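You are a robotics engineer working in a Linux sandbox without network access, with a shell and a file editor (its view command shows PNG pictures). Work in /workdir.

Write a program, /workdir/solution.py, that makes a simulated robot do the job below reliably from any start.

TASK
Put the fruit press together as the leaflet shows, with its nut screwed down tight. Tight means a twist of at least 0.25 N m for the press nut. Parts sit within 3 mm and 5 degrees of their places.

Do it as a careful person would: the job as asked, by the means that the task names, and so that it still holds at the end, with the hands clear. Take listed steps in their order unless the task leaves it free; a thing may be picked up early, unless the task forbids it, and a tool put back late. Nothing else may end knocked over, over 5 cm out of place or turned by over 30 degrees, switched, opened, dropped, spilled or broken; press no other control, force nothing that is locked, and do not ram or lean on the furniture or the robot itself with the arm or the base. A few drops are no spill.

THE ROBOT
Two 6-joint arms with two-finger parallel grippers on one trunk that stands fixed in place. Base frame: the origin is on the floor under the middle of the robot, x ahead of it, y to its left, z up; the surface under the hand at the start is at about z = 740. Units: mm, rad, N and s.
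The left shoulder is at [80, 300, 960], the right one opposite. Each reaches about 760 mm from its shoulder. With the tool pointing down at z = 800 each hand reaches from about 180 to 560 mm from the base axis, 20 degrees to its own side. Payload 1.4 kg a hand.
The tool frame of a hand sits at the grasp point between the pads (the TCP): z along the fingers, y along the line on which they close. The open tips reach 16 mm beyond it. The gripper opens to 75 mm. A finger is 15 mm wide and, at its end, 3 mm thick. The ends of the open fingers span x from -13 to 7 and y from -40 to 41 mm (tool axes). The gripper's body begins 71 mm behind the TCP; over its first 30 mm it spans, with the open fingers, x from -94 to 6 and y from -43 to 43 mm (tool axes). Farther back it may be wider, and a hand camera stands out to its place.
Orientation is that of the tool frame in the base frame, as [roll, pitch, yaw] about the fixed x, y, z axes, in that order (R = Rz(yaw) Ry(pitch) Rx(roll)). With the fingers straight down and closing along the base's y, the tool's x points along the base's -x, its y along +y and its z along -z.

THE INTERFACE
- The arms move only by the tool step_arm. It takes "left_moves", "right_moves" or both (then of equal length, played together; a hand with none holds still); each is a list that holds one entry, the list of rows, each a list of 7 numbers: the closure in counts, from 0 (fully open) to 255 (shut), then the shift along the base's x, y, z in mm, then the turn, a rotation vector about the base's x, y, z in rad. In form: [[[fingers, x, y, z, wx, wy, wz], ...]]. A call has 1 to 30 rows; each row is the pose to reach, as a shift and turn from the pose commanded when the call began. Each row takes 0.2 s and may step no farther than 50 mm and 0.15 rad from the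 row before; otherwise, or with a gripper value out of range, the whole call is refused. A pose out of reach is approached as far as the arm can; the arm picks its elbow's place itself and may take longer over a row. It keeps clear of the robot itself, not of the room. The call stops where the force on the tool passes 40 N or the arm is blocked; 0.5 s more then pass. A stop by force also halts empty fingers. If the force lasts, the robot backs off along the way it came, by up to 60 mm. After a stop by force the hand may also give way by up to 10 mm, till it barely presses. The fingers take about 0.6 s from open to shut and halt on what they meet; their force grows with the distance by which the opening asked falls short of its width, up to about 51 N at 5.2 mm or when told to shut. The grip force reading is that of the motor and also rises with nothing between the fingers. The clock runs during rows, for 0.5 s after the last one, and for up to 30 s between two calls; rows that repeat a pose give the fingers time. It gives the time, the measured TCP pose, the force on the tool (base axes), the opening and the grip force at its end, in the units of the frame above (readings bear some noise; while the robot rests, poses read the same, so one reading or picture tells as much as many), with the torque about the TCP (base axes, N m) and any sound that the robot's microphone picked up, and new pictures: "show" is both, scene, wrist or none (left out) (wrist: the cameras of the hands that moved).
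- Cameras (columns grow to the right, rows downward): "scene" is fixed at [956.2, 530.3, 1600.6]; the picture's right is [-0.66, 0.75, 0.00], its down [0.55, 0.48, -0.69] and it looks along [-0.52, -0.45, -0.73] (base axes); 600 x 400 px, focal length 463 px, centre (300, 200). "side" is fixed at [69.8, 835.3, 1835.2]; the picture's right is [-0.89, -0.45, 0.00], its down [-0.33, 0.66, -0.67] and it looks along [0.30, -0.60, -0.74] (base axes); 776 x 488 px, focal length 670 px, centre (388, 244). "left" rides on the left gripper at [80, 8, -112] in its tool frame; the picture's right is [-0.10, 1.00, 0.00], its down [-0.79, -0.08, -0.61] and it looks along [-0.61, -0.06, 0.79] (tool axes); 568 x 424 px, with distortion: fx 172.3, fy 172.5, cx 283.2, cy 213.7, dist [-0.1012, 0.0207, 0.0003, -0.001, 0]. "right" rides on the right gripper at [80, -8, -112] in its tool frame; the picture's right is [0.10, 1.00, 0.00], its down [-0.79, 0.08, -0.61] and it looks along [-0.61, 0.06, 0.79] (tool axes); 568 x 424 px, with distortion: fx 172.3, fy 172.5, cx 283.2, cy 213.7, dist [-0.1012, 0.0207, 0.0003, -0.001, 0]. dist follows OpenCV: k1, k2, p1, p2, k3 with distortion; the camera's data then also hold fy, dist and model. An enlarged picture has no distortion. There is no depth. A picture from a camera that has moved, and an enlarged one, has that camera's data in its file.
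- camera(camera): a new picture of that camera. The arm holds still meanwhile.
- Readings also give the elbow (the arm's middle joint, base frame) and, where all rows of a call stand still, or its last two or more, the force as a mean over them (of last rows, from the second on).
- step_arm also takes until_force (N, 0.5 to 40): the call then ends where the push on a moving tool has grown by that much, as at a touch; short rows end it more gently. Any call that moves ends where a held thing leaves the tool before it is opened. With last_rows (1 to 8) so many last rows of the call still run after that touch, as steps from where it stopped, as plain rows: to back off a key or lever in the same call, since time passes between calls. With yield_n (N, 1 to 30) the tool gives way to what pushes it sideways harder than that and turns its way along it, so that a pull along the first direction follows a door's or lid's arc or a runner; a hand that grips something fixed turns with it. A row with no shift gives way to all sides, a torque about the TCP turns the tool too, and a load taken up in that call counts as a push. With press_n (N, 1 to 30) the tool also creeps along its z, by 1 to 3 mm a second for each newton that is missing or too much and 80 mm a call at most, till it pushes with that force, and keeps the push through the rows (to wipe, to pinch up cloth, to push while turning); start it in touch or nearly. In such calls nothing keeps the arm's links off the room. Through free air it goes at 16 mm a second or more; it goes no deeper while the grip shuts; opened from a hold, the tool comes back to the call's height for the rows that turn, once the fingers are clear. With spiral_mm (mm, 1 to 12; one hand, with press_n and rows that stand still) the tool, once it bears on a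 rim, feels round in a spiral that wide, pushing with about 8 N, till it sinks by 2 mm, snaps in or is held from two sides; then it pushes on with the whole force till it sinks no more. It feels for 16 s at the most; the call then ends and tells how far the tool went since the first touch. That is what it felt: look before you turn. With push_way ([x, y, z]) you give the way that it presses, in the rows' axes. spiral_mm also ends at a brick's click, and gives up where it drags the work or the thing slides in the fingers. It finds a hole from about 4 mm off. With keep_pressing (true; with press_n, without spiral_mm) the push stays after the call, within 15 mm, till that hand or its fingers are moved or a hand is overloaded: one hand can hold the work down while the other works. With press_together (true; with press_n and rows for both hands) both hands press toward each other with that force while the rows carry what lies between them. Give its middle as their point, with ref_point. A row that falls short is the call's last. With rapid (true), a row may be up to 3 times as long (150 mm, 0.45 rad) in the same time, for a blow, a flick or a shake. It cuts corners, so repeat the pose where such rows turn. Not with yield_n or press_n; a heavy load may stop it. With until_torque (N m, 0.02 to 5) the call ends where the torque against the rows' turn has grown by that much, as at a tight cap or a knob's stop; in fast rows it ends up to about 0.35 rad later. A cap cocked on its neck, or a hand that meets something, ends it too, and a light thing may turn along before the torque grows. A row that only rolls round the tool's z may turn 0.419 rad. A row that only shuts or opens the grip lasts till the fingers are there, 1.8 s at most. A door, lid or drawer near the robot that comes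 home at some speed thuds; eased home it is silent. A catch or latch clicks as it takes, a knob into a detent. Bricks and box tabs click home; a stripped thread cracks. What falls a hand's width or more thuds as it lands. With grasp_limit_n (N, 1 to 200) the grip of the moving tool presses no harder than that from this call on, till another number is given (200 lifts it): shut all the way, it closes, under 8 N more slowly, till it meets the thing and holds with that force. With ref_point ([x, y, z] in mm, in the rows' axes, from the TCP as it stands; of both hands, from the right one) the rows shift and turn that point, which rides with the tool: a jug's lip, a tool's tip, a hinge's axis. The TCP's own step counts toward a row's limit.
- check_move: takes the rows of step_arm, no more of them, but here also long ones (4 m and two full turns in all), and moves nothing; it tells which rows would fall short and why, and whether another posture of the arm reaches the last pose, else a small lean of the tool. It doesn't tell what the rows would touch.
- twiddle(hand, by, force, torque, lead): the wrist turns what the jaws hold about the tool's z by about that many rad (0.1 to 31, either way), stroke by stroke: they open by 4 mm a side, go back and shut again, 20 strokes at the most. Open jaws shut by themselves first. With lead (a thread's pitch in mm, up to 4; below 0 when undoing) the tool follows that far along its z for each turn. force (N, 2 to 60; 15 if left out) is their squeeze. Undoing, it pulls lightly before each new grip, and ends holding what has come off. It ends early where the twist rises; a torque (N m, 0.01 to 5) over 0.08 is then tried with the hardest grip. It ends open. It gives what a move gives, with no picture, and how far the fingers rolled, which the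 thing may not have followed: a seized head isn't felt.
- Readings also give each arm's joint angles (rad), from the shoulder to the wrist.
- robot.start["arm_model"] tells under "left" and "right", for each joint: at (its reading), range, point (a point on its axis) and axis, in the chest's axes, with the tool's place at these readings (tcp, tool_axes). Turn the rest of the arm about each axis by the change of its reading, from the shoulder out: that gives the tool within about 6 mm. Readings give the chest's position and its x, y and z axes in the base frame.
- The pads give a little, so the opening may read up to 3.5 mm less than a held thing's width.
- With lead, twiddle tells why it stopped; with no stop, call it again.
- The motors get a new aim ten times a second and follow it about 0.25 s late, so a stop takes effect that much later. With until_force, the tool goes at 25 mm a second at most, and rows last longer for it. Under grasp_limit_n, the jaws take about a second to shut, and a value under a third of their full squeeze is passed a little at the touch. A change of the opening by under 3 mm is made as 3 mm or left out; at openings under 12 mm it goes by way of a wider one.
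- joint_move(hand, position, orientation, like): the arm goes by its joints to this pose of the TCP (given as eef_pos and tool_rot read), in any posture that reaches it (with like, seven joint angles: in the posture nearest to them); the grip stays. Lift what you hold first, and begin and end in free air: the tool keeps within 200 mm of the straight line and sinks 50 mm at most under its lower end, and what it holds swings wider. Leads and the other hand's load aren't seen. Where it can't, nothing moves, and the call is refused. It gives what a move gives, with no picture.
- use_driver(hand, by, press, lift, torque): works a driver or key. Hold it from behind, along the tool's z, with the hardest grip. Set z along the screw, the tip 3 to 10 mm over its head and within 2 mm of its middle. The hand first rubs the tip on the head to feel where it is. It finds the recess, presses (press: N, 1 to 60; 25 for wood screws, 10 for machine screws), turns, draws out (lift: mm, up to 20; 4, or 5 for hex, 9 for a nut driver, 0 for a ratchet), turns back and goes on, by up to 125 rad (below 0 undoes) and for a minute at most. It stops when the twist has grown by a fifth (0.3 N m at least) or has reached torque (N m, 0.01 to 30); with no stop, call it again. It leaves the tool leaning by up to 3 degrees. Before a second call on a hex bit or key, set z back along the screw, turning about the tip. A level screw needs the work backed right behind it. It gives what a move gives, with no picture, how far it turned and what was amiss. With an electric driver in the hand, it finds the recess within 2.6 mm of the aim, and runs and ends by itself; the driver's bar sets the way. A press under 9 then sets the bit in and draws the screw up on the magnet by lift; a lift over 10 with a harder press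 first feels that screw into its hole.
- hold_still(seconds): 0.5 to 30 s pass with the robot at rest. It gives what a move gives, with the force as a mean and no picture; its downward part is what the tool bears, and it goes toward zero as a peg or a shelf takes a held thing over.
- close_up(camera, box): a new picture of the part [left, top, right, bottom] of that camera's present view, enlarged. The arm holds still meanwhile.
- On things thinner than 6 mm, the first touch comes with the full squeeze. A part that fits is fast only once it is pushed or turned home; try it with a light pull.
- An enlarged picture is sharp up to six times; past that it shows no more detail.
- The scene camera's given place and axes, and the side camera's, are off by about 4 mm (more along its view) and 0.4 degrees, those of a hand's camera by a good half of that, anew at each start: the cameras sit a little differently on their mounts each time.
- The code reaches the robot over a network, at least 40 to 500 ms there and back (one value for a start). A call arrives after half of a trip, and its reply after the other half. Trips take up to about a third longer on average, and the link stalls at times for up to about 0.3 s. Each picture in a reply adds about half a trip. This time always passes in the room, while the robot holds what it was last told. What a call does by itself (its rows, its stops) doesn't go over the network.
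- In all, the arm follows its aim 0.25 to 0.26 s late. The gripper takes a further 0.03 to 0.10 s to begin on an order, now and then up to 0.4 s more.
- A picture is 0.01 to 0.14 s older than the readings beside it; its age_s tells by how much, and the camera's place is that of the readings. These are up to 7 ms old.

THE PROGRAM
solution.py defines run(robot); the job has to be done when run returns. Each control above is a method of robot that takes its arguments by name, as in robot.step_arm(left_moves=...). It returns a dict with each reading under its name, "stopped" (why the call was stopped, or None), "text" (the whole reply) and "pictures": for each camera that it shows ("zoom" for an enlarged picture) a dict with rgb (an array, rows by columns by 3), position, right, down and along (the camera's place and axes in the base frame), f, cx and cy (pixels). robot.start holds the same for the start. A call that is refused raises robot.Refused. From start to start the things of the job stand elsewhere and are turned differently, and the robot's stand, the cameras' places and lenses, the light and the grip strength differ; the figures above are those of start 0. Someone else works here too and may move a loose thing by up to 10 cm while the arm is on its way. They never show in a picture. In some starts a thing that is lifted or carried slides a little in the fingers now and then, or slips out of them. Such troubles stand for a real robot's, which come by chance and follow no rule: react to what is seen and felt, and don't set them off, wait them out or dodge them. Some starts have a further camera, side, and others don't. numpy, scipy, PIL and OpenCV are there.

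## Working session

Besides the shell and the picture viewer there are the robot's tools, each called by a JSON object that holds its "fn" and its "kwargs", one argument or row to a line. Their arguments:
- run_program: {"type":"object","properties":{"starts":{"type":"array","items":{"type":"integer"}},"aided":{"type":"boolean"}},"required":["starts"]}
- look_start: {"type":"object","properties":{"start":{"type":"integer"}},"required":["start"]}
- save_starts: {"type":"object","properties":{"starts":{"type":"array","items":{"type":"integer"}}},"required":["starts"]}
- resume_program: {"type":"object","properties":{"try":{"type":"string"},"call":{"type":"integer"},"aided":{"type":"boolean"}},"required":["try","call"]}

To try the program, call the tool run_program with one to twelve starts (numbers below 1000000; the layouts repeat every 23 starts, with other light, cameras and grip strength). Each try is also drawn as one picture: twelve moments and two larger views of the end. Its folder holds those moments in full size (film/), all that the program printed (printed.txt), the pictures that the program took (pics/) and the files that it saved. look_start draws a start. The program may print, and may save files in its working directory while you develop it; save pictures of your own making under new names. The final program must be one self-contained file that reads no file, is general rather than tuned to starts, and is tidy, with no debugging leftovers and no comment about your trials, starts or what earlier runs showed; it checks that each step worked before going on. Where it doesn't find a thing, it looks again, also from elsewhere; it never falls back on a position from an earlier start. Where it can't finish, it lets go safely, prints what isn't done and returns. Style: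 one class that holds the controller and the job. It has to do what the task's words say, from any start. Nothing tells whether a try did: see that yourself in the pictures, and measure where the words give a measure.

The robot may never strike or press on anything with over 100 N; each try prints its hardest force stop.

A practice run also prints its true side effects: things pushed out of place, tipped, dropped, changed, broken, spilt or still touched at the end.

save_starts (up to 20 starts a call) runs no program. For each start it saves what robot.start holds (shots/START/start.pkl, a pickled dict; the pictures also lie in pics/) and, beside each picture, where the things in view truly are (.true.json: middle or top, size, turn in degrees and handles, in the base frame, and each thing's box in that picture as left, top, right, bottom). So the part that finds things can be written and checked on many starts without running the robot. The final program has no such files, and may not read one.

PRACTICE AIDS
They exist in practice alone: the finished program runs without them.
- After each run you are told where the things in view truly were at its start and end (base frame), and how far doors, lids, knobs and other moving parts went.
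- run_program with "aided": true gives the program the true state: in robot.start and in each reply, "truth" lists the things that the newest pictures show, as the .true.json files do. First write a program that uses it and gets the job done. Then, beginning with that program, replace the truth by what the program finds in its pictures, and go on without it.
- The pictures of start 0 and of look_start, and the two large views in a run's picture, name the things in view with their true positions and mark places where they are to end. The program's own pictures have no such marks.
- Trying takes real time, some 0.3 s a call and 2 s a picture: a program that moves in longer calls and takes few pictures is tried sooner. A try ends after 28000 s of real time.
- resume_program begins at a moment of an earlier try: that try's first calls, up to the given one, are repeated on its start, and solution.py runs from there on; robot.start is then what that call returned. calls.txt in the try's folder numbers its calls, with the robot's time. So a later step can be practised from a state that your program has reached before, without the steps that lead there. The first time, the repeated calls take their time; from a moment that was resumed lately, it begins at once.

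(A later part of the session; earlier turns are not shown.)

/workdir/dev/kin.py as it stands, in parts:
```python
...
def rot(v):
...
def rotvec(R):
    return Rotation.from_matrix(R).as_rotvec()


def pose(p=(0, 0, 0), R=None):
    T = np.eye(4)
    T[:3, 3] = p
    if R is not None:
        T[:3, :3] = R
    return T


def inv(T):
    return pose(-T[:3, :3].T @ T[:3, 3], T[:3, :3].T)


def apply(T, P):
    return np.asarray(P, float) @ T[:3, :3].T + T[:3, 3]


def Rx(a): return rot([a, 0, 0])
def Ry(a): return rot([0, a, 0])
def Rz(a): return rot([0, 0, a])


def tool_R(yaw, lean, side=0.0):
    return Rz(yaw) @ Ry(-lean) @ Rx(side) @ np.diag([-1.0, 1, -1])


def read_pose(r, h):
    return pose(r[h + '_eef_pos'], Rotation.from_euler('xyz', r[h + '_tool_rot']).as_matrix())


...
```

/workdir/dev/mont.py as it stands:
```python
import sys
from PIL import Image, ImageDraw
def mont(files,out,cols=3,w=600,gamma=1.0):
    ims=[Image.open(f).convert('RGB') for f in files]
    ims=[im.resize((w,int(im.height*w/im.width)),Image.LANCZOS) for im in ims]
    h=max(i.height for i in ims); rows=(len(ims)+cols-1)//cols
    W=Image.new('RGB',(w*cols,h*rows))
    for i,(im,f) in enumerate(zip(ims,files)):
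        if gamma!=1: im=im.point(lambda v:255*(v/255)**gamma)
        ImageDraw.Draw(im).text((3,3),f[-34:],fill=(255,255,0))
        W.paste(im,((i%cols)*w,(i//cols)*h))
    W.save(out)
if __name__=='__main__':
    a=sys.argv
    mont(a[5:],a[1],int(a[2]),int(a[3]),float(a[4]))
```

```bash
cd /workdir; cat >> dev/kin.py <<'EOF'


UPPER, FORE, WRIST = 264.0, 252.23, 74.0
TCP_FROM_WRIST = np.array([44.0, 0.0, 166.3])
FLIP = np.diag([-1.0, 1, -1])
SIGN = {'left': 1.0, 'right': -1.0}
Q_LOW = np.array([-2.5, -1.536, 0.24, -1.536, -1.536, -2.059])
Q_HIGH = np.array([2.5, 2.059, 3.054, 1.536, 1.536, 2.059])


def joints_of(r, h):
    q = r[h + '_joint angles']
    s = SIGN[h]
    return np.array([-s * q[0], q[1], q[3], q[4], s * (q[5] - np.pi / 2), s * q[6]])


def chain(h, q):
    A = Rz(q[0])
    e = A[:, 0]
    up = np.array([0, 0, 1.0])
    shoulder = np.array([60, 300 * SIGN[h], 960]) + 20 * e
    a, b, c = np.pi / 2 - q[1], 1.811 - q[1] - q[2], np.pi - q[1] - q[2] - q[3]
    elbow = shoulder + UPPER * (np.cos(a) * e + np.sin(a) * up)
    hinge = elbow + FORE * (np.cos(b) * e + np.sin(b) * up)
    wrist = hinge + WRIST * (np.sin(c) * e - np.cos(c) * up)
    B = A @ Ry(-c)
    R = B @ Rx(q[4]) @ Rz(q[5]) @ FLIP
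    points = np.array([shoulder - 20 * e, shoulder, elbow, hinge, wrist, wrist])
    axes = np.array([up, A[:, 1], A[:, 1], A[:, 1], B[:, 0], -R[:, 2]])
    return pose(wrist + R @ TCP_FROM_WRIST, R), points, axes


def fk(h, q):
    return chain(h, q)[0]


def ik(h, T):
    R = T[:3, :3]
    w = T[:3, 3] - R @ TCP_FROM_WRIST - [60, 300 * SIGN[h], 960]
    az = np.arctan2(w[1], w[0])
    M = Rz(-az) @ R @ FLIP
    side = np.arcsin(np.clip(-M[1, 2], -1, 1))
    lean = np.arctan2(-M[0, 2], M[2, 2])
    roll = np.arctan2(M[1, 0], M[1, 1])
    x = np.hypot(w[0], w[1]) - 20 - WRIST * np.sin(lean)
    z = w[2] + WRIST * np.cos(lean)
    d = np.hypot(x, z)
    slack = UPPER + FORE - d
    d = min(d, UPPER + FORE - 1e-3)
    bend = np.arccos(np.clip((d * d - UPPER ** 2 - FORE ** 2) / (2 * UPPER * FORE), -1, 1))
    a = np.arctan2(z, x) + np.arctan2(FORE * np.sin(bend), UPPER + FORE * np.cos(bend))
    q1 = np.pi / 2 - a
    q2 = 1.811 - q1 - (a - bend)
    return np.array([az, q1, q2, np.pi - q1 - q2 - lean, side, roll]), slack
EOF
cat > dev/exp_base.py <<'EOF'
import pickle, time, cv2
from PIL import Image
class Dev:
    def __init__(s, robot):
        s.robot=robot; s.r=robot.start; s.log=open('log.txt','w'); s.rec=[]
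        s.cmd={h:read_pose(s.r,h) for h in SIGN}; s.grip={h:0 for h in SIGN}; s.t0=time.time()
    def say(s,*a): print(*a,file=s.log,flush=True)
    def now(s,h): return read_pose(s.r,h)
    def rows(s,h,Ts,**kw):
        for i in range(0,len(Ts),30):
            C=s.cmd[h]; part=Ts[i:i+30]
            rows=[[int(s.grip[h]),*map(float,T[:3,3]-C[:3,3]),*map(float,rotvec(T[:3,:3]@C[:3,:3].T))] for T in part]
            s.r=s.robot.step_arm(**{h+'_moves':[rows]},**kw); s.cmd[h]=part[-1]
            if s.r['stopped']: s.say('STOP',s.r['text']); return False
        return True
    def steps(s,f,mm=35,rad=0.12):
        n=1
        while True:
            u=np.linspace(0,1,n+1); u=0.5*u+0.5*(3*u**2-2*u**3)
            Ts=[f(x) for x in u]
            if all(np.linalg.norm(a[:3,3]-b[:3,3])<=mm and np.linalg.norm(rotvec(a[:3,:3]@b[:3,:3].T))<=rad for a,b in zip(Ts,Ts[1:])): return Ts[1:]
            n+=1
    def line(s,h,T,mm=35,hold=0,**kw):
        C=s.cmd[h]; w=rotvec(T[:3,:3]@C[:3,:3].T)
        Ts=s.steps(lambda u:pose(C[:3,3]+u*(T[:3,3]-C[:3,3]),rot(u*w)@C[:3,:3]),mm)
        return s.rows(h,Ts+[T]*hold,**kw)
    def jmove(s,h,T,hold=0,**kw):
        a,b=ik(h,s.cmd[h])[0],ik(h,T)[0]
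        return s.rows(h,s.steps(lambda u:fk(h,a+u*(b-a)))+[T]*hold,**kw)
    def keep(s,name,p,h=None):
        s.rec.append(dict(name=name,pic=p,hand=h,r={k:v for k,v in s.r.items() if k not in('pictures','arm_model')},cmd=dict(s.cmd)))
        if p is not None: Image.fromarray(p['rgb']).save(name+'.png')
    def dump(s):
        pickle.dump(s.rec,open('rec.pkl','wb')); s.say('real',time.time()-s.t0)
    def proj(s,p,X):
        d=np.array(X)-p['position']; z=d@p['along']; x,y=d@p['right']/z,d@p['down']/z
        k=1
        if 'dist' in p and p['dist'] is not None: r2=x*x+y*y; k=1+p['dist'][0]*r2+p['dist'][1]*r2*r2
        return np.array([p['cx']+p['f']*x*k,p['cy']+p['f']*y*k]),z
    def zoom(s,cam,X,size,name):
        p=dict(s.robot.start['pictures'][cam]); H,W=p['rgb'].shape[:2]
        if cam in SIGN:
            D=s.now(cam)@inv(read_pose(s.robot.start,cam)); p['position']=apply(D,p['position'])
            for k in('right','down','along'): p[k]=D[:3,:3]@p[k]
        c,z=s.proj(p,X); hh=np.clip(size*p['f']/z/2,H/12,H/2); w=hh*W/H
        c[0]=np.clip(c[0],w,W-w); c[1]=np.clip(c[1],hh,H-hh)
        box=[float(c[0]-w),float(c[1]-hh),float(c[0]+w),float(c[1]+hh)]
        q=s.robot.close_up(camera=cam,box=box)['pictures']['zoom']; q['box']=box
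        s.keep(name,q,cam if cam in SIGN else None); return q
    def shot(s,cam,name):
        q=s.robot.camera(camera=cam)['pictures'][cam]; s.keep(name,q,cam if cam in SIGN else None); return q
def ok(h,T):
    q,sl=ik(h,T); return sl>6 and np.all(q>Q_LOW+.05) and np.all(q<Q_HIGH-.05)
EOF
cat > dev/e1.py <<'EOF'
def run(robot):
    D=Dev(robot); rng=np.random.default_rng(1)
    T=robot.start['truth']; k=[t for t in T if t['name']=='steel hoop'][0]['centre'][0]
    B={645:(520,-63),687:(515,-60),660:(530,-40)}[int(k)]
    B=np.array([*B,800.])
    park={h:pose([250,SIGN[h]*500,1000],tool_R(SIGN[h]*0.7,0.2)) for h in SIGN}
    for h in SIGN: D.line(h,park[h])
    D.zoom('scene',B,260,'scene_base'); D.zoom('side',B,260,'side_base')
    for h in ('right','left'):
        az=np.arctan2(B[1]-300*SIGN[h],B[0]-60); n=0
        while n<16:
            yaw=az+rng.uniform(-1.3,1.3); lean=rng.uniform(0,0.8)
            R=tool_R(yaw,lean,rng.uniform(-.25,.25))
            look=R@np.array([-0.61,0,0.79]); 
            p=B+[*rng.uniform(-110,110,2),rng.uniform(135,200)]
            c=p+R@np.array([80,0,-112]); d=B-c; d/=np.linalg.norm(d); dt=R.T@d
            a=np.arctan2(-dt[0],dt[2])
            if not ok(h,pose(p,R)) or not -0.25<a<0.2 or abs(dt[1])>0.5: continue
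            D.line(h,pose(p+[0,0,0],R),hold=1) if n==0 else D.jmove(h,pose(p,R),hold=1)
            D.zoom(h,B,250,f'{h}_{n:02d}')
            if n<2: D.shot(h,f'{h}_wide{n}')
            if n in(0,1,2): D.zoom('side',p+R@[0,0,-60],300,f'{h}_grip{n}')
            N=D.now(h); D.say(h,n,np.round(N[:3,3]-p,1),np.round(np.degrees(rotvec(N[:3,:3]@R.T)),2),D.r[h+'_ft_force'],np.round(fk(h,joints_of(D.r,h))[:3,3]-N[:3,3],1))
            n+=1
        D.jmove(h,park[h])
    D.dump()
EOF
cat dev/kin.py dev/exp_base.py dev/e1.py > solution.py; python3 - <<'EOF'
import sys; sys.path.insert(0,'dev')
from kin import *
import pickle
d=pickle.load(open(f'shots/5/start.pkl','rb'))
for h in SIGN:
    q=joints_of(d,h); T=read_pose(d,h); print(np.abs(fk(h,q)-T).max(), np.round(ik(h,T)[0]-q,4))
    q=np.array([.3,.5,1.2,.4,.6,-1.9]); print(np.round(ik(h,fk(h,q))[0]-q,5))
EOF
```

```text
0.30614525007160864 [ 0.0007 -0.0011  0.0006  0.0012 -0.0011 -0.0009]
[-0. -0.  0. -0.  0.  0.]
0.2289116196257055 [ 0.0001  0.0002  0.0007 -0.0012  0.0008 -0.0005]
[-0. -0.  0. -0.  0.  0.]
```

{"fn": "run_program", "kwargs": {
  "starts": [0,3,12],
  "aided": true
}}

```text
start 0: the program ran to its end; ended at 144 s after 80 calls; force stops 0; side effects: none; picture: runs/004_start0/film.png
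truly, at the start (base frame, mm): oak stave middle [504.0, 329.0, 798.0], turned -90.0 degrees; oak stave middle [504.0, 287.0, 798.0], turned -90.0 degrees; oak stave middle [504.0, 245.0, 798.0], turned -90.0 degrees; oak stave middle [504.0, 203.0, 798.0], turned -90.0 degrees; oak stave middle [504.0, 161.0, 798.0], turned -90.0 degrees; oak stave middle [530.0, -174.0, 798.0], turned -96.0 degrees; oak stave middle [526.0, -216.0, 798.0], turned -96.0 degrees; oak stave middle [522.0, -257.0, 798.0], turned -96.0 degrees; oak stave middle [518.0, -299.0, 798.0], turned -96.0 degrees; oak stave middle [513.0, -341.0, 798.0], turned -96.0 degrees; steel hoop middle [645.0, 303.0, 751.0], turned -83.0 degrees; half plate middle [390.0, -110.0, 761.0], turned -117.0 degrees; press block middle [621.0, -247.0, 773.0], turned -86.0 degrees; half plate middle [375.0, -368.0, 761.0], turned -88.0 degrees; press block middle [625.0, -346.0, 773.0], turned -74.0 degrees; thrust collar middle [372.0, 59.0, 748.0], turned -102.0 degrees
truly, at the end (base frame, mm): oak stave middle [504.0, 329.0, 798.0], turned -90.0 degrees; oak stave middle [504.0, 287.0, 798.0], turned -90.0 degrees; oak stave middle [504.0, 245.0, 798.0], turned -90.0 degrees; oak stave middle [504.0, 203.0, 798.0], turned -90.0 degrees; oak stave middle [504.0, 161.0, 798.0], turned -90.0 degrees; oak stave middle [530.0, -174.0, 798.0], turned -96.0 degrees; oak stave middle [526.0, -216.0, 798.0], turned -96.0 degrees; oak stave middle [522.0, -257.0, 798.0], turned -96.0 degrees; oak stave middle [518.0, -299.0, 798.0], turned -96.0 degrees; oak stave middle [513.0, -341.0, 798.0], turned -96.0 degrees; steel hoop middle [645.0, 303.0, 751.0], turned -83.0 degrees; half plate middle [390.0, -110.0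, 761.0], turned -117.0 degrees; press block middle [621.0, -247.0, 773.0], turned -86.0 degrees; half plate middle [375.0, -368.0, 761.0], turned -88.0 degrees; press block middle [625.0, -346.0, 773.0], turned -74.0 degrees; thrust collar middle [372.0, 59.0, 748.0], turned -102.0 degrees

start 3: the program ran to its end; ended at 145 s after 80 calls; force stops 0; side effects: none; picture: runs/004_start3/film.png
truly, at the start (base frame, mm): oak stave middle [518.0, 325.0, 798.0], turned -91.0 degrees; oak stave middle [517.0, 284.0, 798.0], turned -91.0 degrees; oak stave middle [516.0, 242.0, 798.0], turned -91.0 degrees; oak stave middle [515.0, 200.0, 798.0], turned -91.0 degrees; oak stave middle [514.0, 158.0, 798.0], turned -91.0 degrees; oak stave middle [486.0, -232.0, 798.0], turned -86.0 degrees; oak stave middle [488.0, -274.0, 798.0], turned -86.0 degrees; oak stave middle [491.0, -316.0, 798.0], turned -86.0 degrees; oak stave middle [494.0, -357.0, 798.0], turned -86.0 degrees; oak stave middle [496.0, -399.0, 798.0], turned -86.0 degrees; steel hoop middle [687.0, 285.0, 751.0], turned -85.0 degrees; half plate middle [387.0, -240.0, 761.0], turned -68.0 degrees; press block middle [590.0, -260.0, 773.0], turned -80.0 degrees; half plate middle [394.0, -419.0, 761.0], turned -72.0 degrees; press block middle [640.0, -332.0, 773.0], turned -119.0 degrees; thrust collar middle [380.0, 60.0, 748.0], turned -74.0 degrees
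truly, at the end (base frame, mm): oak stave middle [518.0, 325.0, 798.0], turned -91.0 degrees; oak stave middle [517.0, 284.0, 798.0], turned -91.0 degrees; oak stave middle [516.0, 242.0, 798.0], turned -91.0 degrees; oak stave middle [515.0, 200.0, 798.0], turned -91.0 degrees; oak stave middle [514.0, 158.0, 798.0], turned -91.0 degrees; oak stave middle [486.0, -232.0, 798.0], turned -86.0 degrees; oak stave middle [488.0, -274.0, 798.0], turned -86.0 degrees; oak stave middle [491.0, -316.0, 798.0], turned -86.0 degrees; oak stave middle [494.0, -357.0, 798.0], turned -86.0 degrees; oak stave middle [496.0, -399.0, 798.0], turned -86.0 degrees; steel hoop middle [687.0, 285.0, 751.0], turned -85.0 degrees; half plate middle [387.0, -240.0, 761.0], turned -68.0 degrees; press block middle [590.0, -260.0, 773.0], turned -80.0 degrees; half plate middle [394.0, -419.0, 761.0], turned -72.0 degrees; press block middle [640.0, -332.0, 773.0], turned -119.0 degrees; thrust collar middle [380.0, 60.0, 748.0], turned -74.0 degrees

start 12: the program ran to its end; ended at 148 s after 80 calls; force stops 0; side effects: none; picture: runs/004_start12/film.png
truly, at the start (base frame, mm): oak stave middle [509.0, 307.0, 798.0], turned -89.0 degrees; oak stave middle [510.0, 265.0, 798.0], turned -89.0 degrees; oak stave middle [511.0, 223.0, 798.0], turned -89.0 degrees; oak stave middle [511.0, 181.0, 798.0], turned -89.0 degrees; oak stave middle [512.0, 139.0, 798.0], turned -89.0 degrees; oak stave middle [527.0, -209.0, 798.0], turned -98.0 degrees; oak stave middle [522.0, -250.0, 798.0], turned -98.0 degrees; oak stave middle [516.0, -292.0, 798.0], turned -98.0 degrees; oak stave middle [510.0, -334.0, 798.0], turned -98.0 degrees; oak stave middle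 [505.0, -375.0, 798.0], turned -98.0 degrees; steel hoop middle [660.0, 284.0, 751.0], turned -100.0 degrees; half plate middle [377.0, -245.0, 761.0], turned -95.0 degrees; press block middle [651.0, -243.0, 773.0], turned -91.0 degrees; half plate middle [394.0, -399.0, 761.0], turned -118.0 degrees; press block middle [644.0, -338.0, 773.0], turned -93.0 degrees; thrust collar middle [384.0, 94.0, 748.0], turned -81.0 degrees
truly, at the end (base frame, mm): oak stave middle [509.0, 307.0, 798.0], turned -89.0 degrees; oak stave middle [510.0, 265.0, 798.0], turned -89.0 degrees; oak stave middle [511.0, 223.0, 798.0], turned -89.0 degrees; oak stave middle [511.0, 181.0, 798.0], turned -89.0 degrees; oak stave middle [512.0, 139.0, 798.0], turned -89.0 degrees; oak stave middle [527.0, -209.0, 798.0], turned -98.0 degrees; oak stave middle [522.0, -250.0, 798.0], turned -98.0 degrees; oak stave middle [516.0, -292.0, 798.0], turned -98.0 degrees; oak stave middle [510.0, -334.0, 798.0], turned -98.0 degrees; oak stave middle [505.0, -375.0, 798.0], turned -98.0 degrees; steel hoop middle [660.0, 284.0, 751.0], turned -100.0 degrees; half plate middle [377.0, -245.0, 761.0], turned -95.0 degrees; press block middle [651.0, -243.0, 773.0], turned -91.0 degrees; half plate middle [394.0, -399.0, 761.0], turned -118.0 degrees; press block middle [644.0, -338.0, 773.0], turned -93.0 degrees; thrust collar middle [384.0, 94.0, 748.0], turned -81.0 degrees
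```

```bash
cd /workdir; cat runs/004_start0/log.txt; python3 dev/mont.py pics/a.png 3 568 0.8 runs/004_start0/{right_00,right_01,right_02,left_00,left_01,right_wide0,right_grip0,right_grip1,left_grip1}.png
```

```text
right 0 [ 0.5 -1.9  2.3] [ 0.37 -0.33 -0.66] [-2.5, -1.9, -1.2] [ 0.2 -0.1  0.6]
right 1 [-1.   1.2 -4.8] [-0.32  0.83  0.51] [1.6, 1.1, 0.9] [-0.1 -0.1 -0. ]
right 2 [ 0.9 -1.3  2.5] [-0.1  -0.44 -0.52] [-0.5, -0.8, -1.5] [ 0.  -0.3 -0.2]
right 3 [-0.1  0.5 -4.5] [-0.71  0.51  0.4 ] [2.2, 1.6, 0.0] [-0.4 -0.2 -0. ]
right 4 [-0.2  0.6  4.9] [ 0.47 -0.78  0.26] [-0.9, -0.8, -1.0] [ 0.2  0.1 -0.1]
right 5 [ 2.2  2.6 -5. ] [-0.44  0.28 -0.4 ] [-0.7, -0.5, -0.2] [ 0.3 -0.3  0.2]
right 6 [ 0.5 -1.1  4. ] [0.08 0.07 0.43] [-0.7, -1.1, -0.7] [ 0.   0.  -0.2]
right 7 [-1.7  0.9  3.4] [ 0.12 -0.53 -0.26] [-2.3, -0.3, -0.5] [ 0.1 -0.4  0.1]
right 8 [-1.  -0.3  3.7] [ 0.18 -0.38 -0.32] [-2.3, -0.9, -0.3] [-0.2  0.4 -0.2]
right 9 [ 0.   1.5 -1.7] [ 0.29  0.86 -0.1 ] [2.0, 0.5, 0.5] [-0.1 -0.  -0.4]
right 10 [-0.2 -0.7  2.6] [-0.35 -0.27  0.22] [-2.8, -0.6, -0.5] [-0.1  0.1  0.6]
right 11 [ 0.1 -0.6  4.3] [ 0.56 -0.56  0.01] [-3.7, -2.3, -1.1] [ 0.4 -0.2  0.1]
right 12 [ 2.7  2.5 -0.9] [-0.22 -0.03 -0.28] [4.3, 2.4, 2.5] [ 0.3  0.  -0.1]
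right 13 [ 0.3 -2.2  4.1] [ 0.25 -0.33 -0.63] [-0.1, 0.4, 0.3] [ 0.  0. -0.]
right 14 [-0.1  1.  -4.5] [ 0.15  0.93 -0.37] [2.8, 2.7, 0.3] [ 0.3 -0.3  0.1]
right 15 [-1.8 -0.9  3.5] [ 0.06 -0.6  -0.29] [-3.2, -1.2, -1.4] [0.  0.  0.4]
left 0 [0.3 2.5 3.1] [ 0.04 -0.41  0.85] [-1.1, 0.8, 0.6] [ 0.4  0.3 -0. ]
left 1 [ 2.7  0.3 -6.9] [ 0.19  0.53 -0.23] [2.4, -2.0, -0.2] [ 0.1 -0.1  0.4]
left 2 [-0.8 -1.9  5.5] [-0.44 -0.47  0.03] [-2.9, 2.7, -1.4] [-0.2 -0.3  0.3]
left 3 [ 2.3 -2.7 -5.1] [0.58 0.13 0.13] [4.1, -3.8, 1.1] [0.2 0.3 0.1]
left 4 [-2.8 -2.2  7.1] [-0.39 -0.15 -0.76] [-1.2, 0.9, 0.4] [ 0.  -0.4  0.4]
left 5 [ 1.2 -1.1 -4.3] [0.35 0.17 0.1 ] [0.9, -0.9, -0.3] [0.2 0.2 0.3]
left 6 [1.5 0.6 4.2] [-0.11 -0.46  0.71] [-2.2, 2.2, -0.3] [0.  0.1 0.9]
left 7 [0.5 1.4 3. ] [-0.34  0.15 -0.35] [-1.1, 3.4, -1.4] [-0.1 -0.7 -0.3]
left 8 [-2.9  0.5 -0.7] [0.29 0.45 0.39] [-3.0, 1.8, -0.7] [-0.  -0.  -0.3]
left 9 [-0.1 -2.5 -4.7] [ 0.42  0.75 -0.5 ] [1.2, -0.5, -0.1] [-0.1 -0.1 -0.2]
left 10 [0.9 2.  4.6] [-0.11 -0.34  0.73] [-2.2, 1.2, -0.9] [-0.3 -0.2  0.4]
left 11 [-0.5  0.8 -5.8] [ 0.5   0.81 -0.19] [2.0, -2.2, -0.3] [-0.3  0.  -0.2]
left 12 [-1.2 -1.4  5.2] [-0.28 -0.24 -0.77] [-3.5, 2.7, -1.4] [-0.  -0.4 -0.6]
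left 13 [ 4.2  4.  -1.4] [ 0.03 -0.32  0.03] [0.9, 0.5, 0.9] [-0.3 -0.2 -0.4]
left 14 [-1.7  0.4 -8.9] [0.62 1.09 0.26] [-0.5, 0.9, -1.2] [0.2 0.3 0.4]
left 15 [0.3 2.1 9. ] [-0.51 -0.13 -0.38] [0.5, 0.1, 0.7] [ 0.2  0.5 -0.4]
real 201.70128178596497
```

View /workdir/pics/a.png

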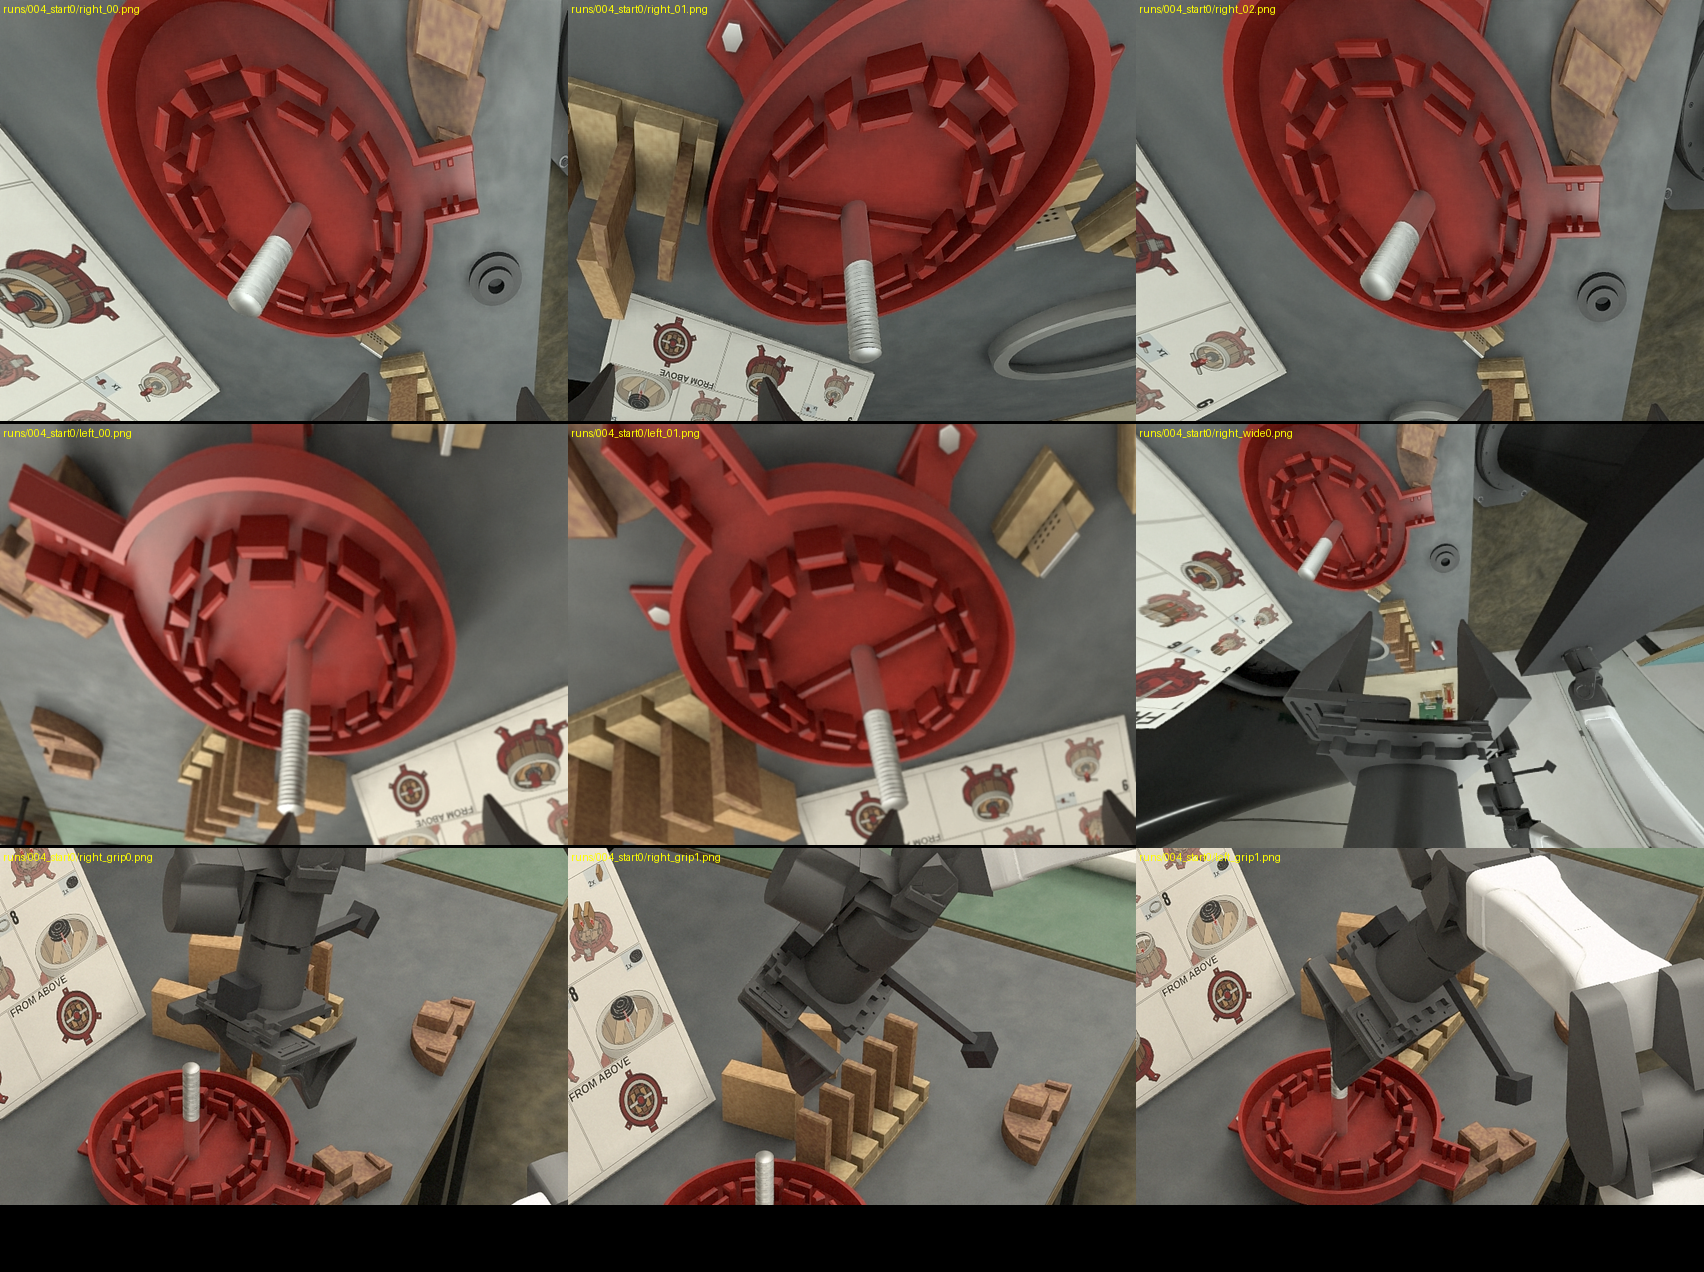

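```bash
cd /workdir; cat > dev/vis.py <<'EOF'
import cv2

# Typical look of each material's upper face against the bench: log brightness, log red/green, log green/blue.
BENCH, RED, OAK, BEECH, PINE, STEEL, BLACK = range(7)
LOOKS = np.array([[0, 0, 0], [-0.45, 1.5, 0.1], [0.15, 0.42, 0.33], [0.5, 0.4, 0.55],
                  [0.4, 0.2, 0.55], [0.6, 0, 0.05], [-0.75, 0, 0]])
CHANNELS = np.array([[0.3, 0.6, 0.1], [1, -1, 0], [0, 1, -1]])
TRUST = np.array([1.0, 4.0, 3.0])
MAX_FACES = 10


def unit(v):
    v = np.asarray(v, float)
    return v / np.maximum(np.linalg.norm(v, axis=-1, keepdims=True), 1e-12)


def level(xy, z):
    xy = np.asarray(xy, float)
    return np.column_stack([xy, np.full(len(xy), float(z))])


def rect(x0, x1, y0, y1):
    return [(x0, y0), (x1, y0), (x1, y1), (x0, y1)]


def loft(rings, look, step=3.0, edges=True):
    """A convex solid through stacked counter-clockwise polygons: its faces and points along its edges."""
    rings = np.array(rings, float)
    n = rings.shape[1]
    after = np.roll(rings, -1, 1)
    sides = unit(np.cross(after[:-1] - rings[1:], after[1:] - rings[:-1]))
    caps = [unit(np.cross(r - r.mean(0), np.roll(r, -1, 0) - r.mean(0)).sum(0)) for r in (rings[0], rings[-1])]
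    bands = np.concatenate([np.tile(-caps[0], (1, n, 1)), sides, np.tile(caps[1], (1, n, 1))])
    corners = rings.reshape(-1, 3)
    normals = np.vstack([-caps[0], caps[1], sides.reshape(-1, 3)])
    normals = normals[np.sort(np.unique(normals.round(3) + 0.0, axis=0, return_index=True)[1])]
    lines = [(rings[k, i], after[k, i], bands[k, i], bands[k + 1, i]) for k in range(len(rings)) for i in range(n)]
    lines += [(rings[k, i], rings[k + 1, i], sides[k, i - 1], sides[k, i]) for k in range(len(sides)) for i in range(n)]
    marks = []
    for a, b, n1, n2 in lines if edges else []:
        count = int(np.linalg.norm(b - a) / step + 0.4)
        marks += [[a + (b - a) * (j + 0.7) / (count + 0.4), unit(b - a), n1, n2] for j in range(count) if n1 @ n2 < 0.995]
    return dict(corners=[corners], planes=[np.column_stack([normals, (corners @ normals.T).max(0)])], looks=[look],
                marks=np.array(marks).reshape(-1, 4, 3), mark_looks=np.full(len(marks), look), rods=[])


def box(x0, x1, y0, y1, z0, z1, look, bevel=(0, 0, 0, 0), drop=None, **more):
    """A box; bevel narrows its top on the sides -x, +x, -y, +y."""
    foot = rect(x0, x1, y0, y1)
    if not any(bevel):
        return loft([level(foot, z0), level(foot, z1)], look, **more)
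    top = rect(x0 + bevel[0], x1 - bevel[1], y0 + bevel[2], y1 - bevel[3])
    return loft([level(foot, z0), level(foot, z1 - (drop or max(bevel))), level(top, z1)], look, **more)


def lathe(profile, look, span=(0, 2 * np.pi), step=3.0):
    """A convex (radius, height) outline, counter-clockwise, turned about z."""
    profile = np.array(profile, float)
    run = np.roll(profile, -1, 0) - profile
    out = unit(np.column_stack([run[:, 1], -run[:, 0]]))
    radius = profile[:, 0].max()

    def turned(rz, a):
        return np.stack(np.broadcast_arrays(rz[..., 0] * np.cos(a), rz[..., 0] * np.sin(a), rz[..., 1]), -1)

    cuts = np.linspace(*span, int(np.ceil((span[1] - span[0]) * np.sqrt(radius) / 1.7)) + 1)
    if profile[:, 0].min() > 0:
        pieces = [loft([turned(profile, b), turned(profile, a)], look, edges=False) for a, b in zip(cuts, cuts[1:])]
    else:
        cuts = np.linspace(0, 2 * np.pi, 12, endpoint=False)
        pieces = [loft([turned(p, cuts) for p in profile if p[0] > 0], look, edges=False)]
    shape = join(pieces)
    marks = []
    for i, p in enumerate(profile):
        count = int(p[0] * (span[1] - span[0]) / step)
        a = span[0] + (span[1] - span[0]) * (np.arange(count) + 0.5) / max(count, 1)
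        marks.append(np.stack([turned(p, a), turned(np.array([1.0, 0]), a + np.pi / 2),
                               turned(out[i - 1], a), turned(out[i], a)], 1))
        if out[i, 0] > 0.3 and span[1] - span[0] > 3:
            count = int(np.linalg.norm(run[i]) / step + 0.4)
            shape['rods'] += [(np.eye(4), p + run[i] * (j + 0.7) / (count + 0.4), out[i], look) for j in range(count)]
    shape['marks'] = np.concatenate(marks)
    shape['mark_looks'] = np.full(len(shape['marks']), look)
    return shape


def moved(shape, T):
    R, p = T[:3, :3], T[:3, 3]
    marks = shape['marks'] @ R.T
    marks[:, 0] += p
    planes = [np.column_stack([f[:, :3] @ R.T, f[:, 3] + f[:, :3] @ R.T @ p]) for f in shape['planes']]
    return dict(corners=[apply(T, c) for c in shape['corners']], planes=planes, looks=shape['looks'], marks=marks,
                mark_looks=shape['mark_looks'], rods=[(T @ r[0],) + r[1:] for r in shape['rods']])


def join(shapes):
    shape = {k: sum((list(s[k]) for s in shapes), []) for k in ('corners', 'planes', 'looks', 'rods')}
    shape.update({k: np.concatenate([s[k] for s in shapes]) for k in ('marks', 'mark_looks')})
    return shape


def packed(shape):
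    """The solids of a shape as arrays: faces, middles and bounding radii."""
    if 'packed' not in shape:
        most = max(len(f) for f in shape['planes'])
        faces = np.array([np.vstack([f] + [f[:1]] * (most - len(f))) for f in shape['planes']])
        middles = np.array([(c.min(0) + c.max(0)) / 2 for c in shape['corners']])
        radii = np.array([np.linalg.norm(c - m, axis=1).max() for c, m in zip(shape['corners'], middles)])
        shape['packed'] = faces, middles, radii
    return shape['packed']


def cast(shape, eye, rays):
    """Distance, face normal and look of what unit rays from the eye first hit."""
    faces, middles, radii = packed(shape)
    reach, normal, look = np.full(len(rays), np.inf), np.zeros((len(rays), 3)), np.zeros(len(rays), int)
    to = middles - eye
    i, k = np.nonzero((to ** 2).sum(1) - np.maximum(rays @ to.T, 0) ** 2 < radii ** 2)
    slope = np.einsum('nfc,nc->nf', faces[k, :, :3], rays[i])
    slope[np.abs(slope) < 1e-9] = 1e-9
    t = (faces[:, :, 3] - faces[:, :, :3] @ eye)[k] / slope
    enter = np.where(slope < 0, t, -np.inf)
    face = enter.argmax(1)
    enter = enter.max(1, initial=-np.inf)
    hits = np.nonzero((enter > 0) & (enter < np.where(slope > 0, t, np.inf).min(1, initial=np.inf)))[0]
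    hits = hits[np.argsort(-enter[hits])]
    reach[i[hits]], normal[i[hits]] = enter[hits], faces[k[hits], face[hits], :3]
    look[i[hits]] = np.array(shape['looks'])[k[hits]]
    return reach, normal, look


def outline_marks(shape, eye):
    """Edge marks of a shape, with those on the outlines of its round sides as seen from the eye."""
    marks, looks = [shape['marks']], [shape['mark_looks']]
    for T, (r, z), (nr, nz), look in shape['rods']:
        e = apply(inv(T), eye)
        c = (r * nr + (z - e[2]) * nz) / (nr * np.hypot(e[0], e[1]) + 1e-9)
        for way in (1, -1) if abs(c) < 1 else ():
            a, b = np.arctan2(e[1], e[0]) + way * np.arccos(c), way * 0.3
            mark = np.array([[r * np.cos(a), r * np.sin(a), z], [-nz * np.cos(a), -nz * np.sin(a), nr],
                             [nr * np.cos(a - b), nr * np.sin(a - b), nz], [nr * np.cos(a + b), nr * np.sin(a + b), nz]])
            mark = mark @ T[:3, :3].T
            mark[0] += T[:3, 3]
            marks.append(mark[None])
            looks.append([look])
    return np.concatenate(marks), np.concatenate(looks)


def prepare(picture):
    """A picture as a pinhole view: colours, lens and the camera's given pose."""
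    rgb, f = picture['rgb'], picture['f']
    if picture.get('dist') is not None:
        K = np.array([[f, 0, picture['cx'] - 0.5], [0, picture['fy'], picture['cy'] - 0.5], [0, 0, 1]])
        straight = K.copy()
        straight[1, 1] = f
        rgb = cv2.undistort(rgb, K, np.array(picture['dist'], float), None, straight)
    axes = np.column_stack([picture['right'], picture['down'], picture['along']])
    return dict(rgb=cv2.GaussianBlur(rgb.astype(np.float32), (0, 0), 0.7), f=f,
                c=np.array([picture['cx'], picture['cy']]) - 0.5,
                given=pose(picture['position'], Rotation.from_matrix(axes).as_matrix()))


def project(view, camera, points):
    P = apply(inv(camera), points)
    depth = np.maximum(P[..., 2:], 1e-3)
    return view['c'] + view['f'] * P[..., :2] / depth, P[..., 2]


def sample(image, uv):
    flat = uv.reshape(-1, 2).astype(np.float32)
    padded = np.vstack([flat, np.zeros((-len(flat) % 1000 + 1000, 2), np.float32)]).reshape(-1, 1000, 2)
    got = cv2.remap(image, padded, None, cv2.INTER_LINEAR, borderMode=cv2.BORDER_REPLICATE)
    return got.reshape(-1, *image.shape[2:])[:len(flat)].reshape(uv.shape[:-1] + image.shape[2:])


def visible_edges(view, camera, shape, T, world):
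    """The marks of a shape at pose T that the camera sees among the (shape, pose) pairs of the world."""
    eye = camera[:3, 3]
    marks, looks = outline_marks(shape, apply(inv(T), eye))
    index = np.arange(len(marks))
    P = apply(T, marks[:, 0])
    tangent, n1, n2 = (marks[:, k] @ T[:3, :3].T for k in (1, 2, 3))
    ray = unit(P - eye)
    f1, f2 = -(n1 * ray).sum(1), -(n2 * ray).sum(1)
    swap = (f2 > f1)[:, None]
    n1, n2, f1, f2 = np.where(swap, n2, n1), np.where(swap, n1, n2), np.maximum(f1, f2), np.minimum(f1, f2)
    uv, depth = project(view, camera, P)
    size = np.array(view['rgb'].shape[1::-1])
    keep = (f1 > 0.02) & (depth > 20) & (uv > 4).all(1) & (uv < size - 5).all(1)
    keep &= (np.abs((tangent * ray).sum(1)) < 0.97) & (((n1 * n2).sum(1) < 0.8) | (f2 < 0))
    index, P, tangent, n1, n2, f2, ray, looks = (a[keep] for a in (index, P, tangent, n1, n2, f2, ray, looks))
    beyond = np.cross(tangent, n1)
    beyond *= np.sign((beyond * n2).sum(1, keepdims=True))
    across = unit(np.cross(tangent, ray))
    across *= np.sign((across * beyond).sum(1, keepdims=True))
    aim = P + 0.5 * np.where((f2 > 0)[:, None], unit(n1 + n2), across) - eye
    length, aim = np.linalg.norm(aim, axis=1), unit(aim)
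    reach = np.where(aim[:, 2] < 0, (BENCH_Z - eye[2]) / np.minimum(aim[:, 2], -1e-6), np.inf)
    reach = np.maximum(reach, length)
    normal, look = np.tile([0, 0, 1.0], (len(P), 1)), np.full(len(P), BENCH)
    for other, S in world:
        t, n, l = cast(other, apply(inv(S), eye), aim @ S[:3, :3])
        nearer = t < reach
        reach[nearer], normal[nearer], look[nearer] = t[nearer], n[nearer] @ S[:3, :3].T, l[nearer]
    crease = f2 > 0.03
    normal[crease], look[crease] = n2[crease], looks[crease]
    change = LOOKS[look] - LOOKS[looks]
    change[:, 0] += 0.6 * (np.maximum(normal[:, 2], -0.3) - np.maximum(n1[:, 2], -0.3))
    strength = np.sqrt((change ** 2) @ TRUST)
    keep = (reach > length - np.where(crease, 0.3, 1.6)) & (strength > 0.2)
    P, across, tangent = P[keep], across[keep], tangent[keep]
    uv = project(view, camera, P)[0]
    along = unit(project(view, camera, P + 0.5 * tangent)[0] - uv)
    way = along[:, ::-1] * [1, -1]
    way *= np.sign((way * (project(view, camera, P + 0.5 * across)[0] - uv)).sum(1, keepdims=True))
    weights = (change[keep] * TRUST / strength[keep, None]) @ CHANNELS
    return dict(index=index[keep], local=marks[index[keep], 0], uv=uv, way=way, weights=weights, strength=strength[keep])


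def edge_profiles(view, edges, span):
    """How well each place within span pixels across each edge shows the expected change of colour (0 to 1)."""
    offsets = np.arange(-span - 1, span + 2)
    way = edges['way'][:, None]
    line = edges['uv'][:, None] + offsets[:, None] * way
    colours = sum(sample(view['rgb'], line + s * way[..., ::-1] * [1, -1]) for s in (-2, 0, 2)) / 3
    mean = cv2.blur(colours, (13, 1), borderType=cv2.BORDER_REPLICATE)[:, 1:-1] + 12
    slope = np.einsum('nkc,nc->nk', (colours[:, 2:] - colours[:, :-2]) / mean, edges['weights'])
    slope = np.maximum(slope, 0) / (0.1 + 0.15 * edges['strength'][:, None])
    return slope
EOF
cat > dev/shapes0.py <<'EOF'
BENCH_Z = 740.0
BASE_DIM=dict(Ro=104,Ri=100,bot=36,floor=40,rim=62,sp_o=18,sp_i=15,sp_x=136,sl_a=110,sl_b=113.5,sl_c=118.5,sl_d=122,sl_y=10,sl_top=62,
  iw0=59,iw1=62,ow0=74,ow1=77,iww=12,oww=12,wtop=62,ch=1.5,chd=2.5,d0=64,d1=74,dw0=2.5,dw1=5.5,dch=1.2,rib_w=2,rib_h=48,rib0=10,sr=8,stop=160,stip=165,stipr=3,thr=95)
def base_shape(D,step=3.0):
    from types import SimpleNamespace as NS
    d=NS(**D); S=[]
    gap=np.arcsin(d.sp_i/d.Ri)
    S.append(lathe([(d.Ri,d.bot),(d.Ro,d.bot),(d.Ro,d.rim),(d.Ri,d.rim)],RED,span=(-np.pi+gap,np.pi-gap),step=4))
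    S[-1]['marks']=S[-1]['marks']
    fl=lathe([(d.Ri,d.floor),(d.Ri+1,d.floor),(d.Ri+1,d.floor+5),(d.Ri,d.floor+5)],RED,span=(-np.pi+gap,np.pi-gap),step=4)
    n=len(fl['marks'])//4; fl['marks']=fl['marks'][:n-1]; fl['mark_looks']=fl['mark_looks'][:n-1]; S.append(fl)
    a=np.linspace(0,2*np.pi,24,endpoint=False); disc=np.column_stack([np.cos(a),np.sin(a)])*(d.Ro-0.5)
    S.append(loft([level(disc,d.bot),level(disc,d.floor)],RED,edges=False))
    S.append(box(-d.sp_x,-98,-d.sp_o+.1,d.sp_o-.1,d.bot,d.floor,RED))
    for s in (0,1):
        def yy(a,b): return (a,b) if s else (-b,-a)
        S.append(box(-d.sp_x,-99,*yy(d.sp_i,d.sp_o),d.floor,d.rim,RED))
        S.append(box(-d.sl_b,-d.sl_a,*yy(d.sl_y,d.sp_i),d.floor,d.sl_top,RED))
        S.append(box(-d.sl_d,-d.sl_c,*yy(d.sl_y,d.sp_i),d.floor,d.sl_top,RED))
        S.append(box(-d.rib_w,d.rib_w,*yy(d.rib0,58),d.floor,d.rib_h,RED))
    pocket=join([box(d.iw0,d.iw1,-d.iww,d.iww,d.floor,d.wtop,RED,bevel=(0,d.ch,0,0),drop=d.chd),box(d.ow0,d.ow1,-d.oww,d.oww,d.floor,d.wtop,RED,bevel=(d.ch,0,0,0),drop=d.chd)])
    f=[(d.d0,-d.dw0),(d.d1,-d.dw1),(d.d1,d.dw1),(d.d0,d.dw0)]; t=[(x,y-np.sign(y)*d.dch) for x,y in f]
    div=loft([level(f,d.floor),level(f,d.wtop-d.chd),level(t,d.wtop)],RED)
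    for k in range(10):
        S.append(moved(pocket,pose(R=Rz(np.radians(18+36*k))))); S.append(moved(div,pose(R=Rz(np.radians(36*k)))))
    S.append(lathe([(0,d.thr),(d.sr,d.thr),(d.sr,d.stop),(d.stipr,d.stip),(0,d.stip)],STEEL))
    low=lathe([(0,d.floor),(d.sr,d.floor),(d.sr,d.thr),(0,d.thr)],RED); low['rods']=[]; low['marks']=low['marks'][:0]; low['mark_looks']=low['mark_looks'][:0]; S.append(low)
    return join(S)
EOF
cat > dev/fit0.py <<'EOF'
def twist(T, x):
    """Pose T shifted by x[:3] and turned by x[3:] about its own origin, in base axes."""
    return pose(T[:3, 3] + x[:3], rot(x[3:]) @ T[:3, :3])
def point_jacobian(view, camera, P, way):
    Q = apply(inv(camera), P)
    g = np.column_stack([way, -(way * Q[:, :2]).sum(1) / Q[:, 2]]) * (view['f'] / Q[:, 2:])
    return g @ camera[:3, :3].T
def peaks(slope):
    n=slope.shape[1]; span=n//2
    a,b,c=slope[:,:-2],slope[:,1:-1],slope[:,2:]
    is_=(b>=a)&(b>c)&(b>0.15)
    off=np.arange(-span+1,span)+np.clip(0.5*(a-c)/np.minimum(a-2*b+c,-1e-6),-.5,.5)
    return off,np.where(is_,b**2/(b**2+0.5),0)
def assign(off,score,pred,sig):
    w=score*np.exp(-0.5*((off-pred[:,None])/sig)**2)
    tot=w.sum(1)
    return (w*off).sum(1)/np.maximum(tot,1e-9), tot/(tot+0.15)
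def fit_cam(view,cam,shape,T,world,sched=((24,(10,7,5)),(12,(5,3,2)),(6,(2,1.5,1,1))),prior=(20,0.1)):
    c0=cam.copy()
    for span,sigs in sched:
        E=visible_edges(view,cam,shape,T,world)
        off,sc=peaks(edge_profiles(view,E,span)); P=apply(T,E['local'])
        for sig in sigs:
            for it in range(3):
                pred=((project(view,cam,P)[0]-E['uv'])*E['way']).sum(1)
                tgt,w=assign(off,sc,pred,sig)
                g=point_jacobian(view,cam,P,E['way']); J=-np.hstack([g,np.cross(P-cam[:3,3],g)])
                L=np.diag(np.repeat(1/np.array(prior)**2,3)); x0=np.r_[cam[:3,3]-c0[:3,3],rotvec(cam[:3,:3]@c0[:3,:3].T)]
                W=w/sig**2/4
                x=np.linalg.solve(J.T@(J*W[:,None])+L,J.T@(W*(tgt-pred))-L@x0); cam=twist(cam,x*1.3)
    pred=((project(view,cam,P)[0]-E['uv'])*E['way']).sum(1); tgt,w=assign(off,sc,pred,1.2)
    E.update(res=tgt-pred,w=w,target=E['uv']+tgt[:,None]*E['way'])
    return cam,E
def shift_search(view,E,rad,step=2):
    prof=edge_profiles(view,E,int(rad*1.42)+2); prof=prof**2/(prof**2+0.5); prof=cv2.GaussianBlur(prof,(9,1),1.5); m=prof.shape[1]//2
    g=np.arange(-rad,rad+1,step); S=np.stack(np.meshgrid(g,g),-1).reshape(-1,2)
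    k=np.rint(E['way']@S.T).astype(int)+m
    sc=np.take_along_axis(prof,k,1).mean(0); return S[sc.argmax()],sc.max()
def draw(view,cam,items,world,k=2,gamma=0.7):
    im=(255*(view['rgb']/255)**gamma).astype(np.uint8); im=cv2.resize(im,None,fx=k,fy=k,interpolation=cv2.INTER_CUBIC)
    for shape,T in items:
        E=visible_edges(view,cam,shape,T,world)
        for uv,w in zip(E['uv'],E['way']):
            p=(uv+0.5)*k-0.5; t=w[::-1]*[1,-1]*1.5
            cv2.line(im,tuple(np.rint((p-t)*16).astype(int)),tuple(np.rint((p+t)*16).astype(int)),(0,255,255),1,cv2.LINE_AA,4)
    return im
EOF
cat > dev/load.py <<'EOF'
import pickle, time, sys, os
import numpy as np
from PIL import Image
np.set_printoptions(precision=2,suppress=True,linewidth=170)
for _f in ('kin','vis','shapes0','fit0'): exec(compile(open(f'/workdir/dev/{_f}.py').read(),f'/workdir/dev/{_f}.py','exec'))
def save(ims,name='pics/a.png',cols=2):
    h=max(i.shape[0] for i in ims); w=max(i.shape[1] for i in ims); rows=(len(ims)+cols-1)//cols
    W=np.zeros((h*rows,w*cols,3),np.uint8)
    for k,i in enumerate(ims): W[(k//cols)*h:(k//cols)*h+i.shape[0],(k%cols)*w:(k%cols)*w+i.shape[1]]=i
    Image.fromarray(W).save('/workdir/'+name)
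EOF
cat > dev/t1.py <<'EOF'
exec(open('/workdir/dev/load.py').read())
rec=pickle.load(open('runs/004_start0/rec.pkl','rb'))
t=time.time(); S=base_shape(BASE_DIM); print(time.time()-t,len(S['marks']),len(S['planes']))
T=pose([520.2,-63.8,740],Rz(np.radians(-0.55))); world=[(S,T)]
ims=[]
for r in rec:
    if r['name'] in('side_base','right_00','right_01','left_00'):
        v=prepare(r['pic']); cam=v['given']; t=time.time()
        E=visible_edges(v,cam,S,T,world); print(len(E['uv']),time.time()-t)
        sh,sc=shift_search(v,E,40); 
        cam=cam@pose(R=rot([sh[1]/v['f'],-sh[0]/v['f'],0]))
        cam,E=fit_cam(v,cam,S,T,world); print(r['name'],sh,sc,time.time()-t,cam[:3,3]-v['given'][:3,3],np.degrees(rotvec(cam[:3,:3]@v['given'][:3,:3].T)),E['w'].mean(),np.sqrt((E['w']*E['res']**2).sum()/E['w'].sum()))
        ims.append(draw(v,cam,world,world)[:850,:1136] if r['name']!='side_base' else draw(v,cam,world,world)[100:950,250:1386])
save(ims)
EOF
python3 dev/t1.py
```

```text
0.03509092330932617 3339 114
1456 0.02174973487854004
side_base [ 4 -6] 0.352924692021287 0.1375730037689209 [ 0.71 11.32  0.12] [-0.07 -0.22 -0.39] 0.5876863374605946 1.1291816482336101
1365 0.009392261505126953
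right_00 [-8 34] 0.12787619988102414 0.10378623008728027 [ -0.88 -16.84   1.28] [-1.77  3.54 -2.55] 0.5591856818599533 1.1458462869705113
1325 0.009340763092041016
right_01 [18 18] 0.19330352860873187 0.10302472114562988 [  2.74 -12.86   2.16] [-0.25  3.67 -0.86] 0.5514122272958877 1.1306411508860255
1385 0.011806011199951172
left_00 [ 8 16] 0.31438036755004717 0.11612606048583984 [ 5.6  -6.11 -4.6 ] [ 1.58  2.23 -0.67] 0.5585987764134576 1.2332279031389095
```

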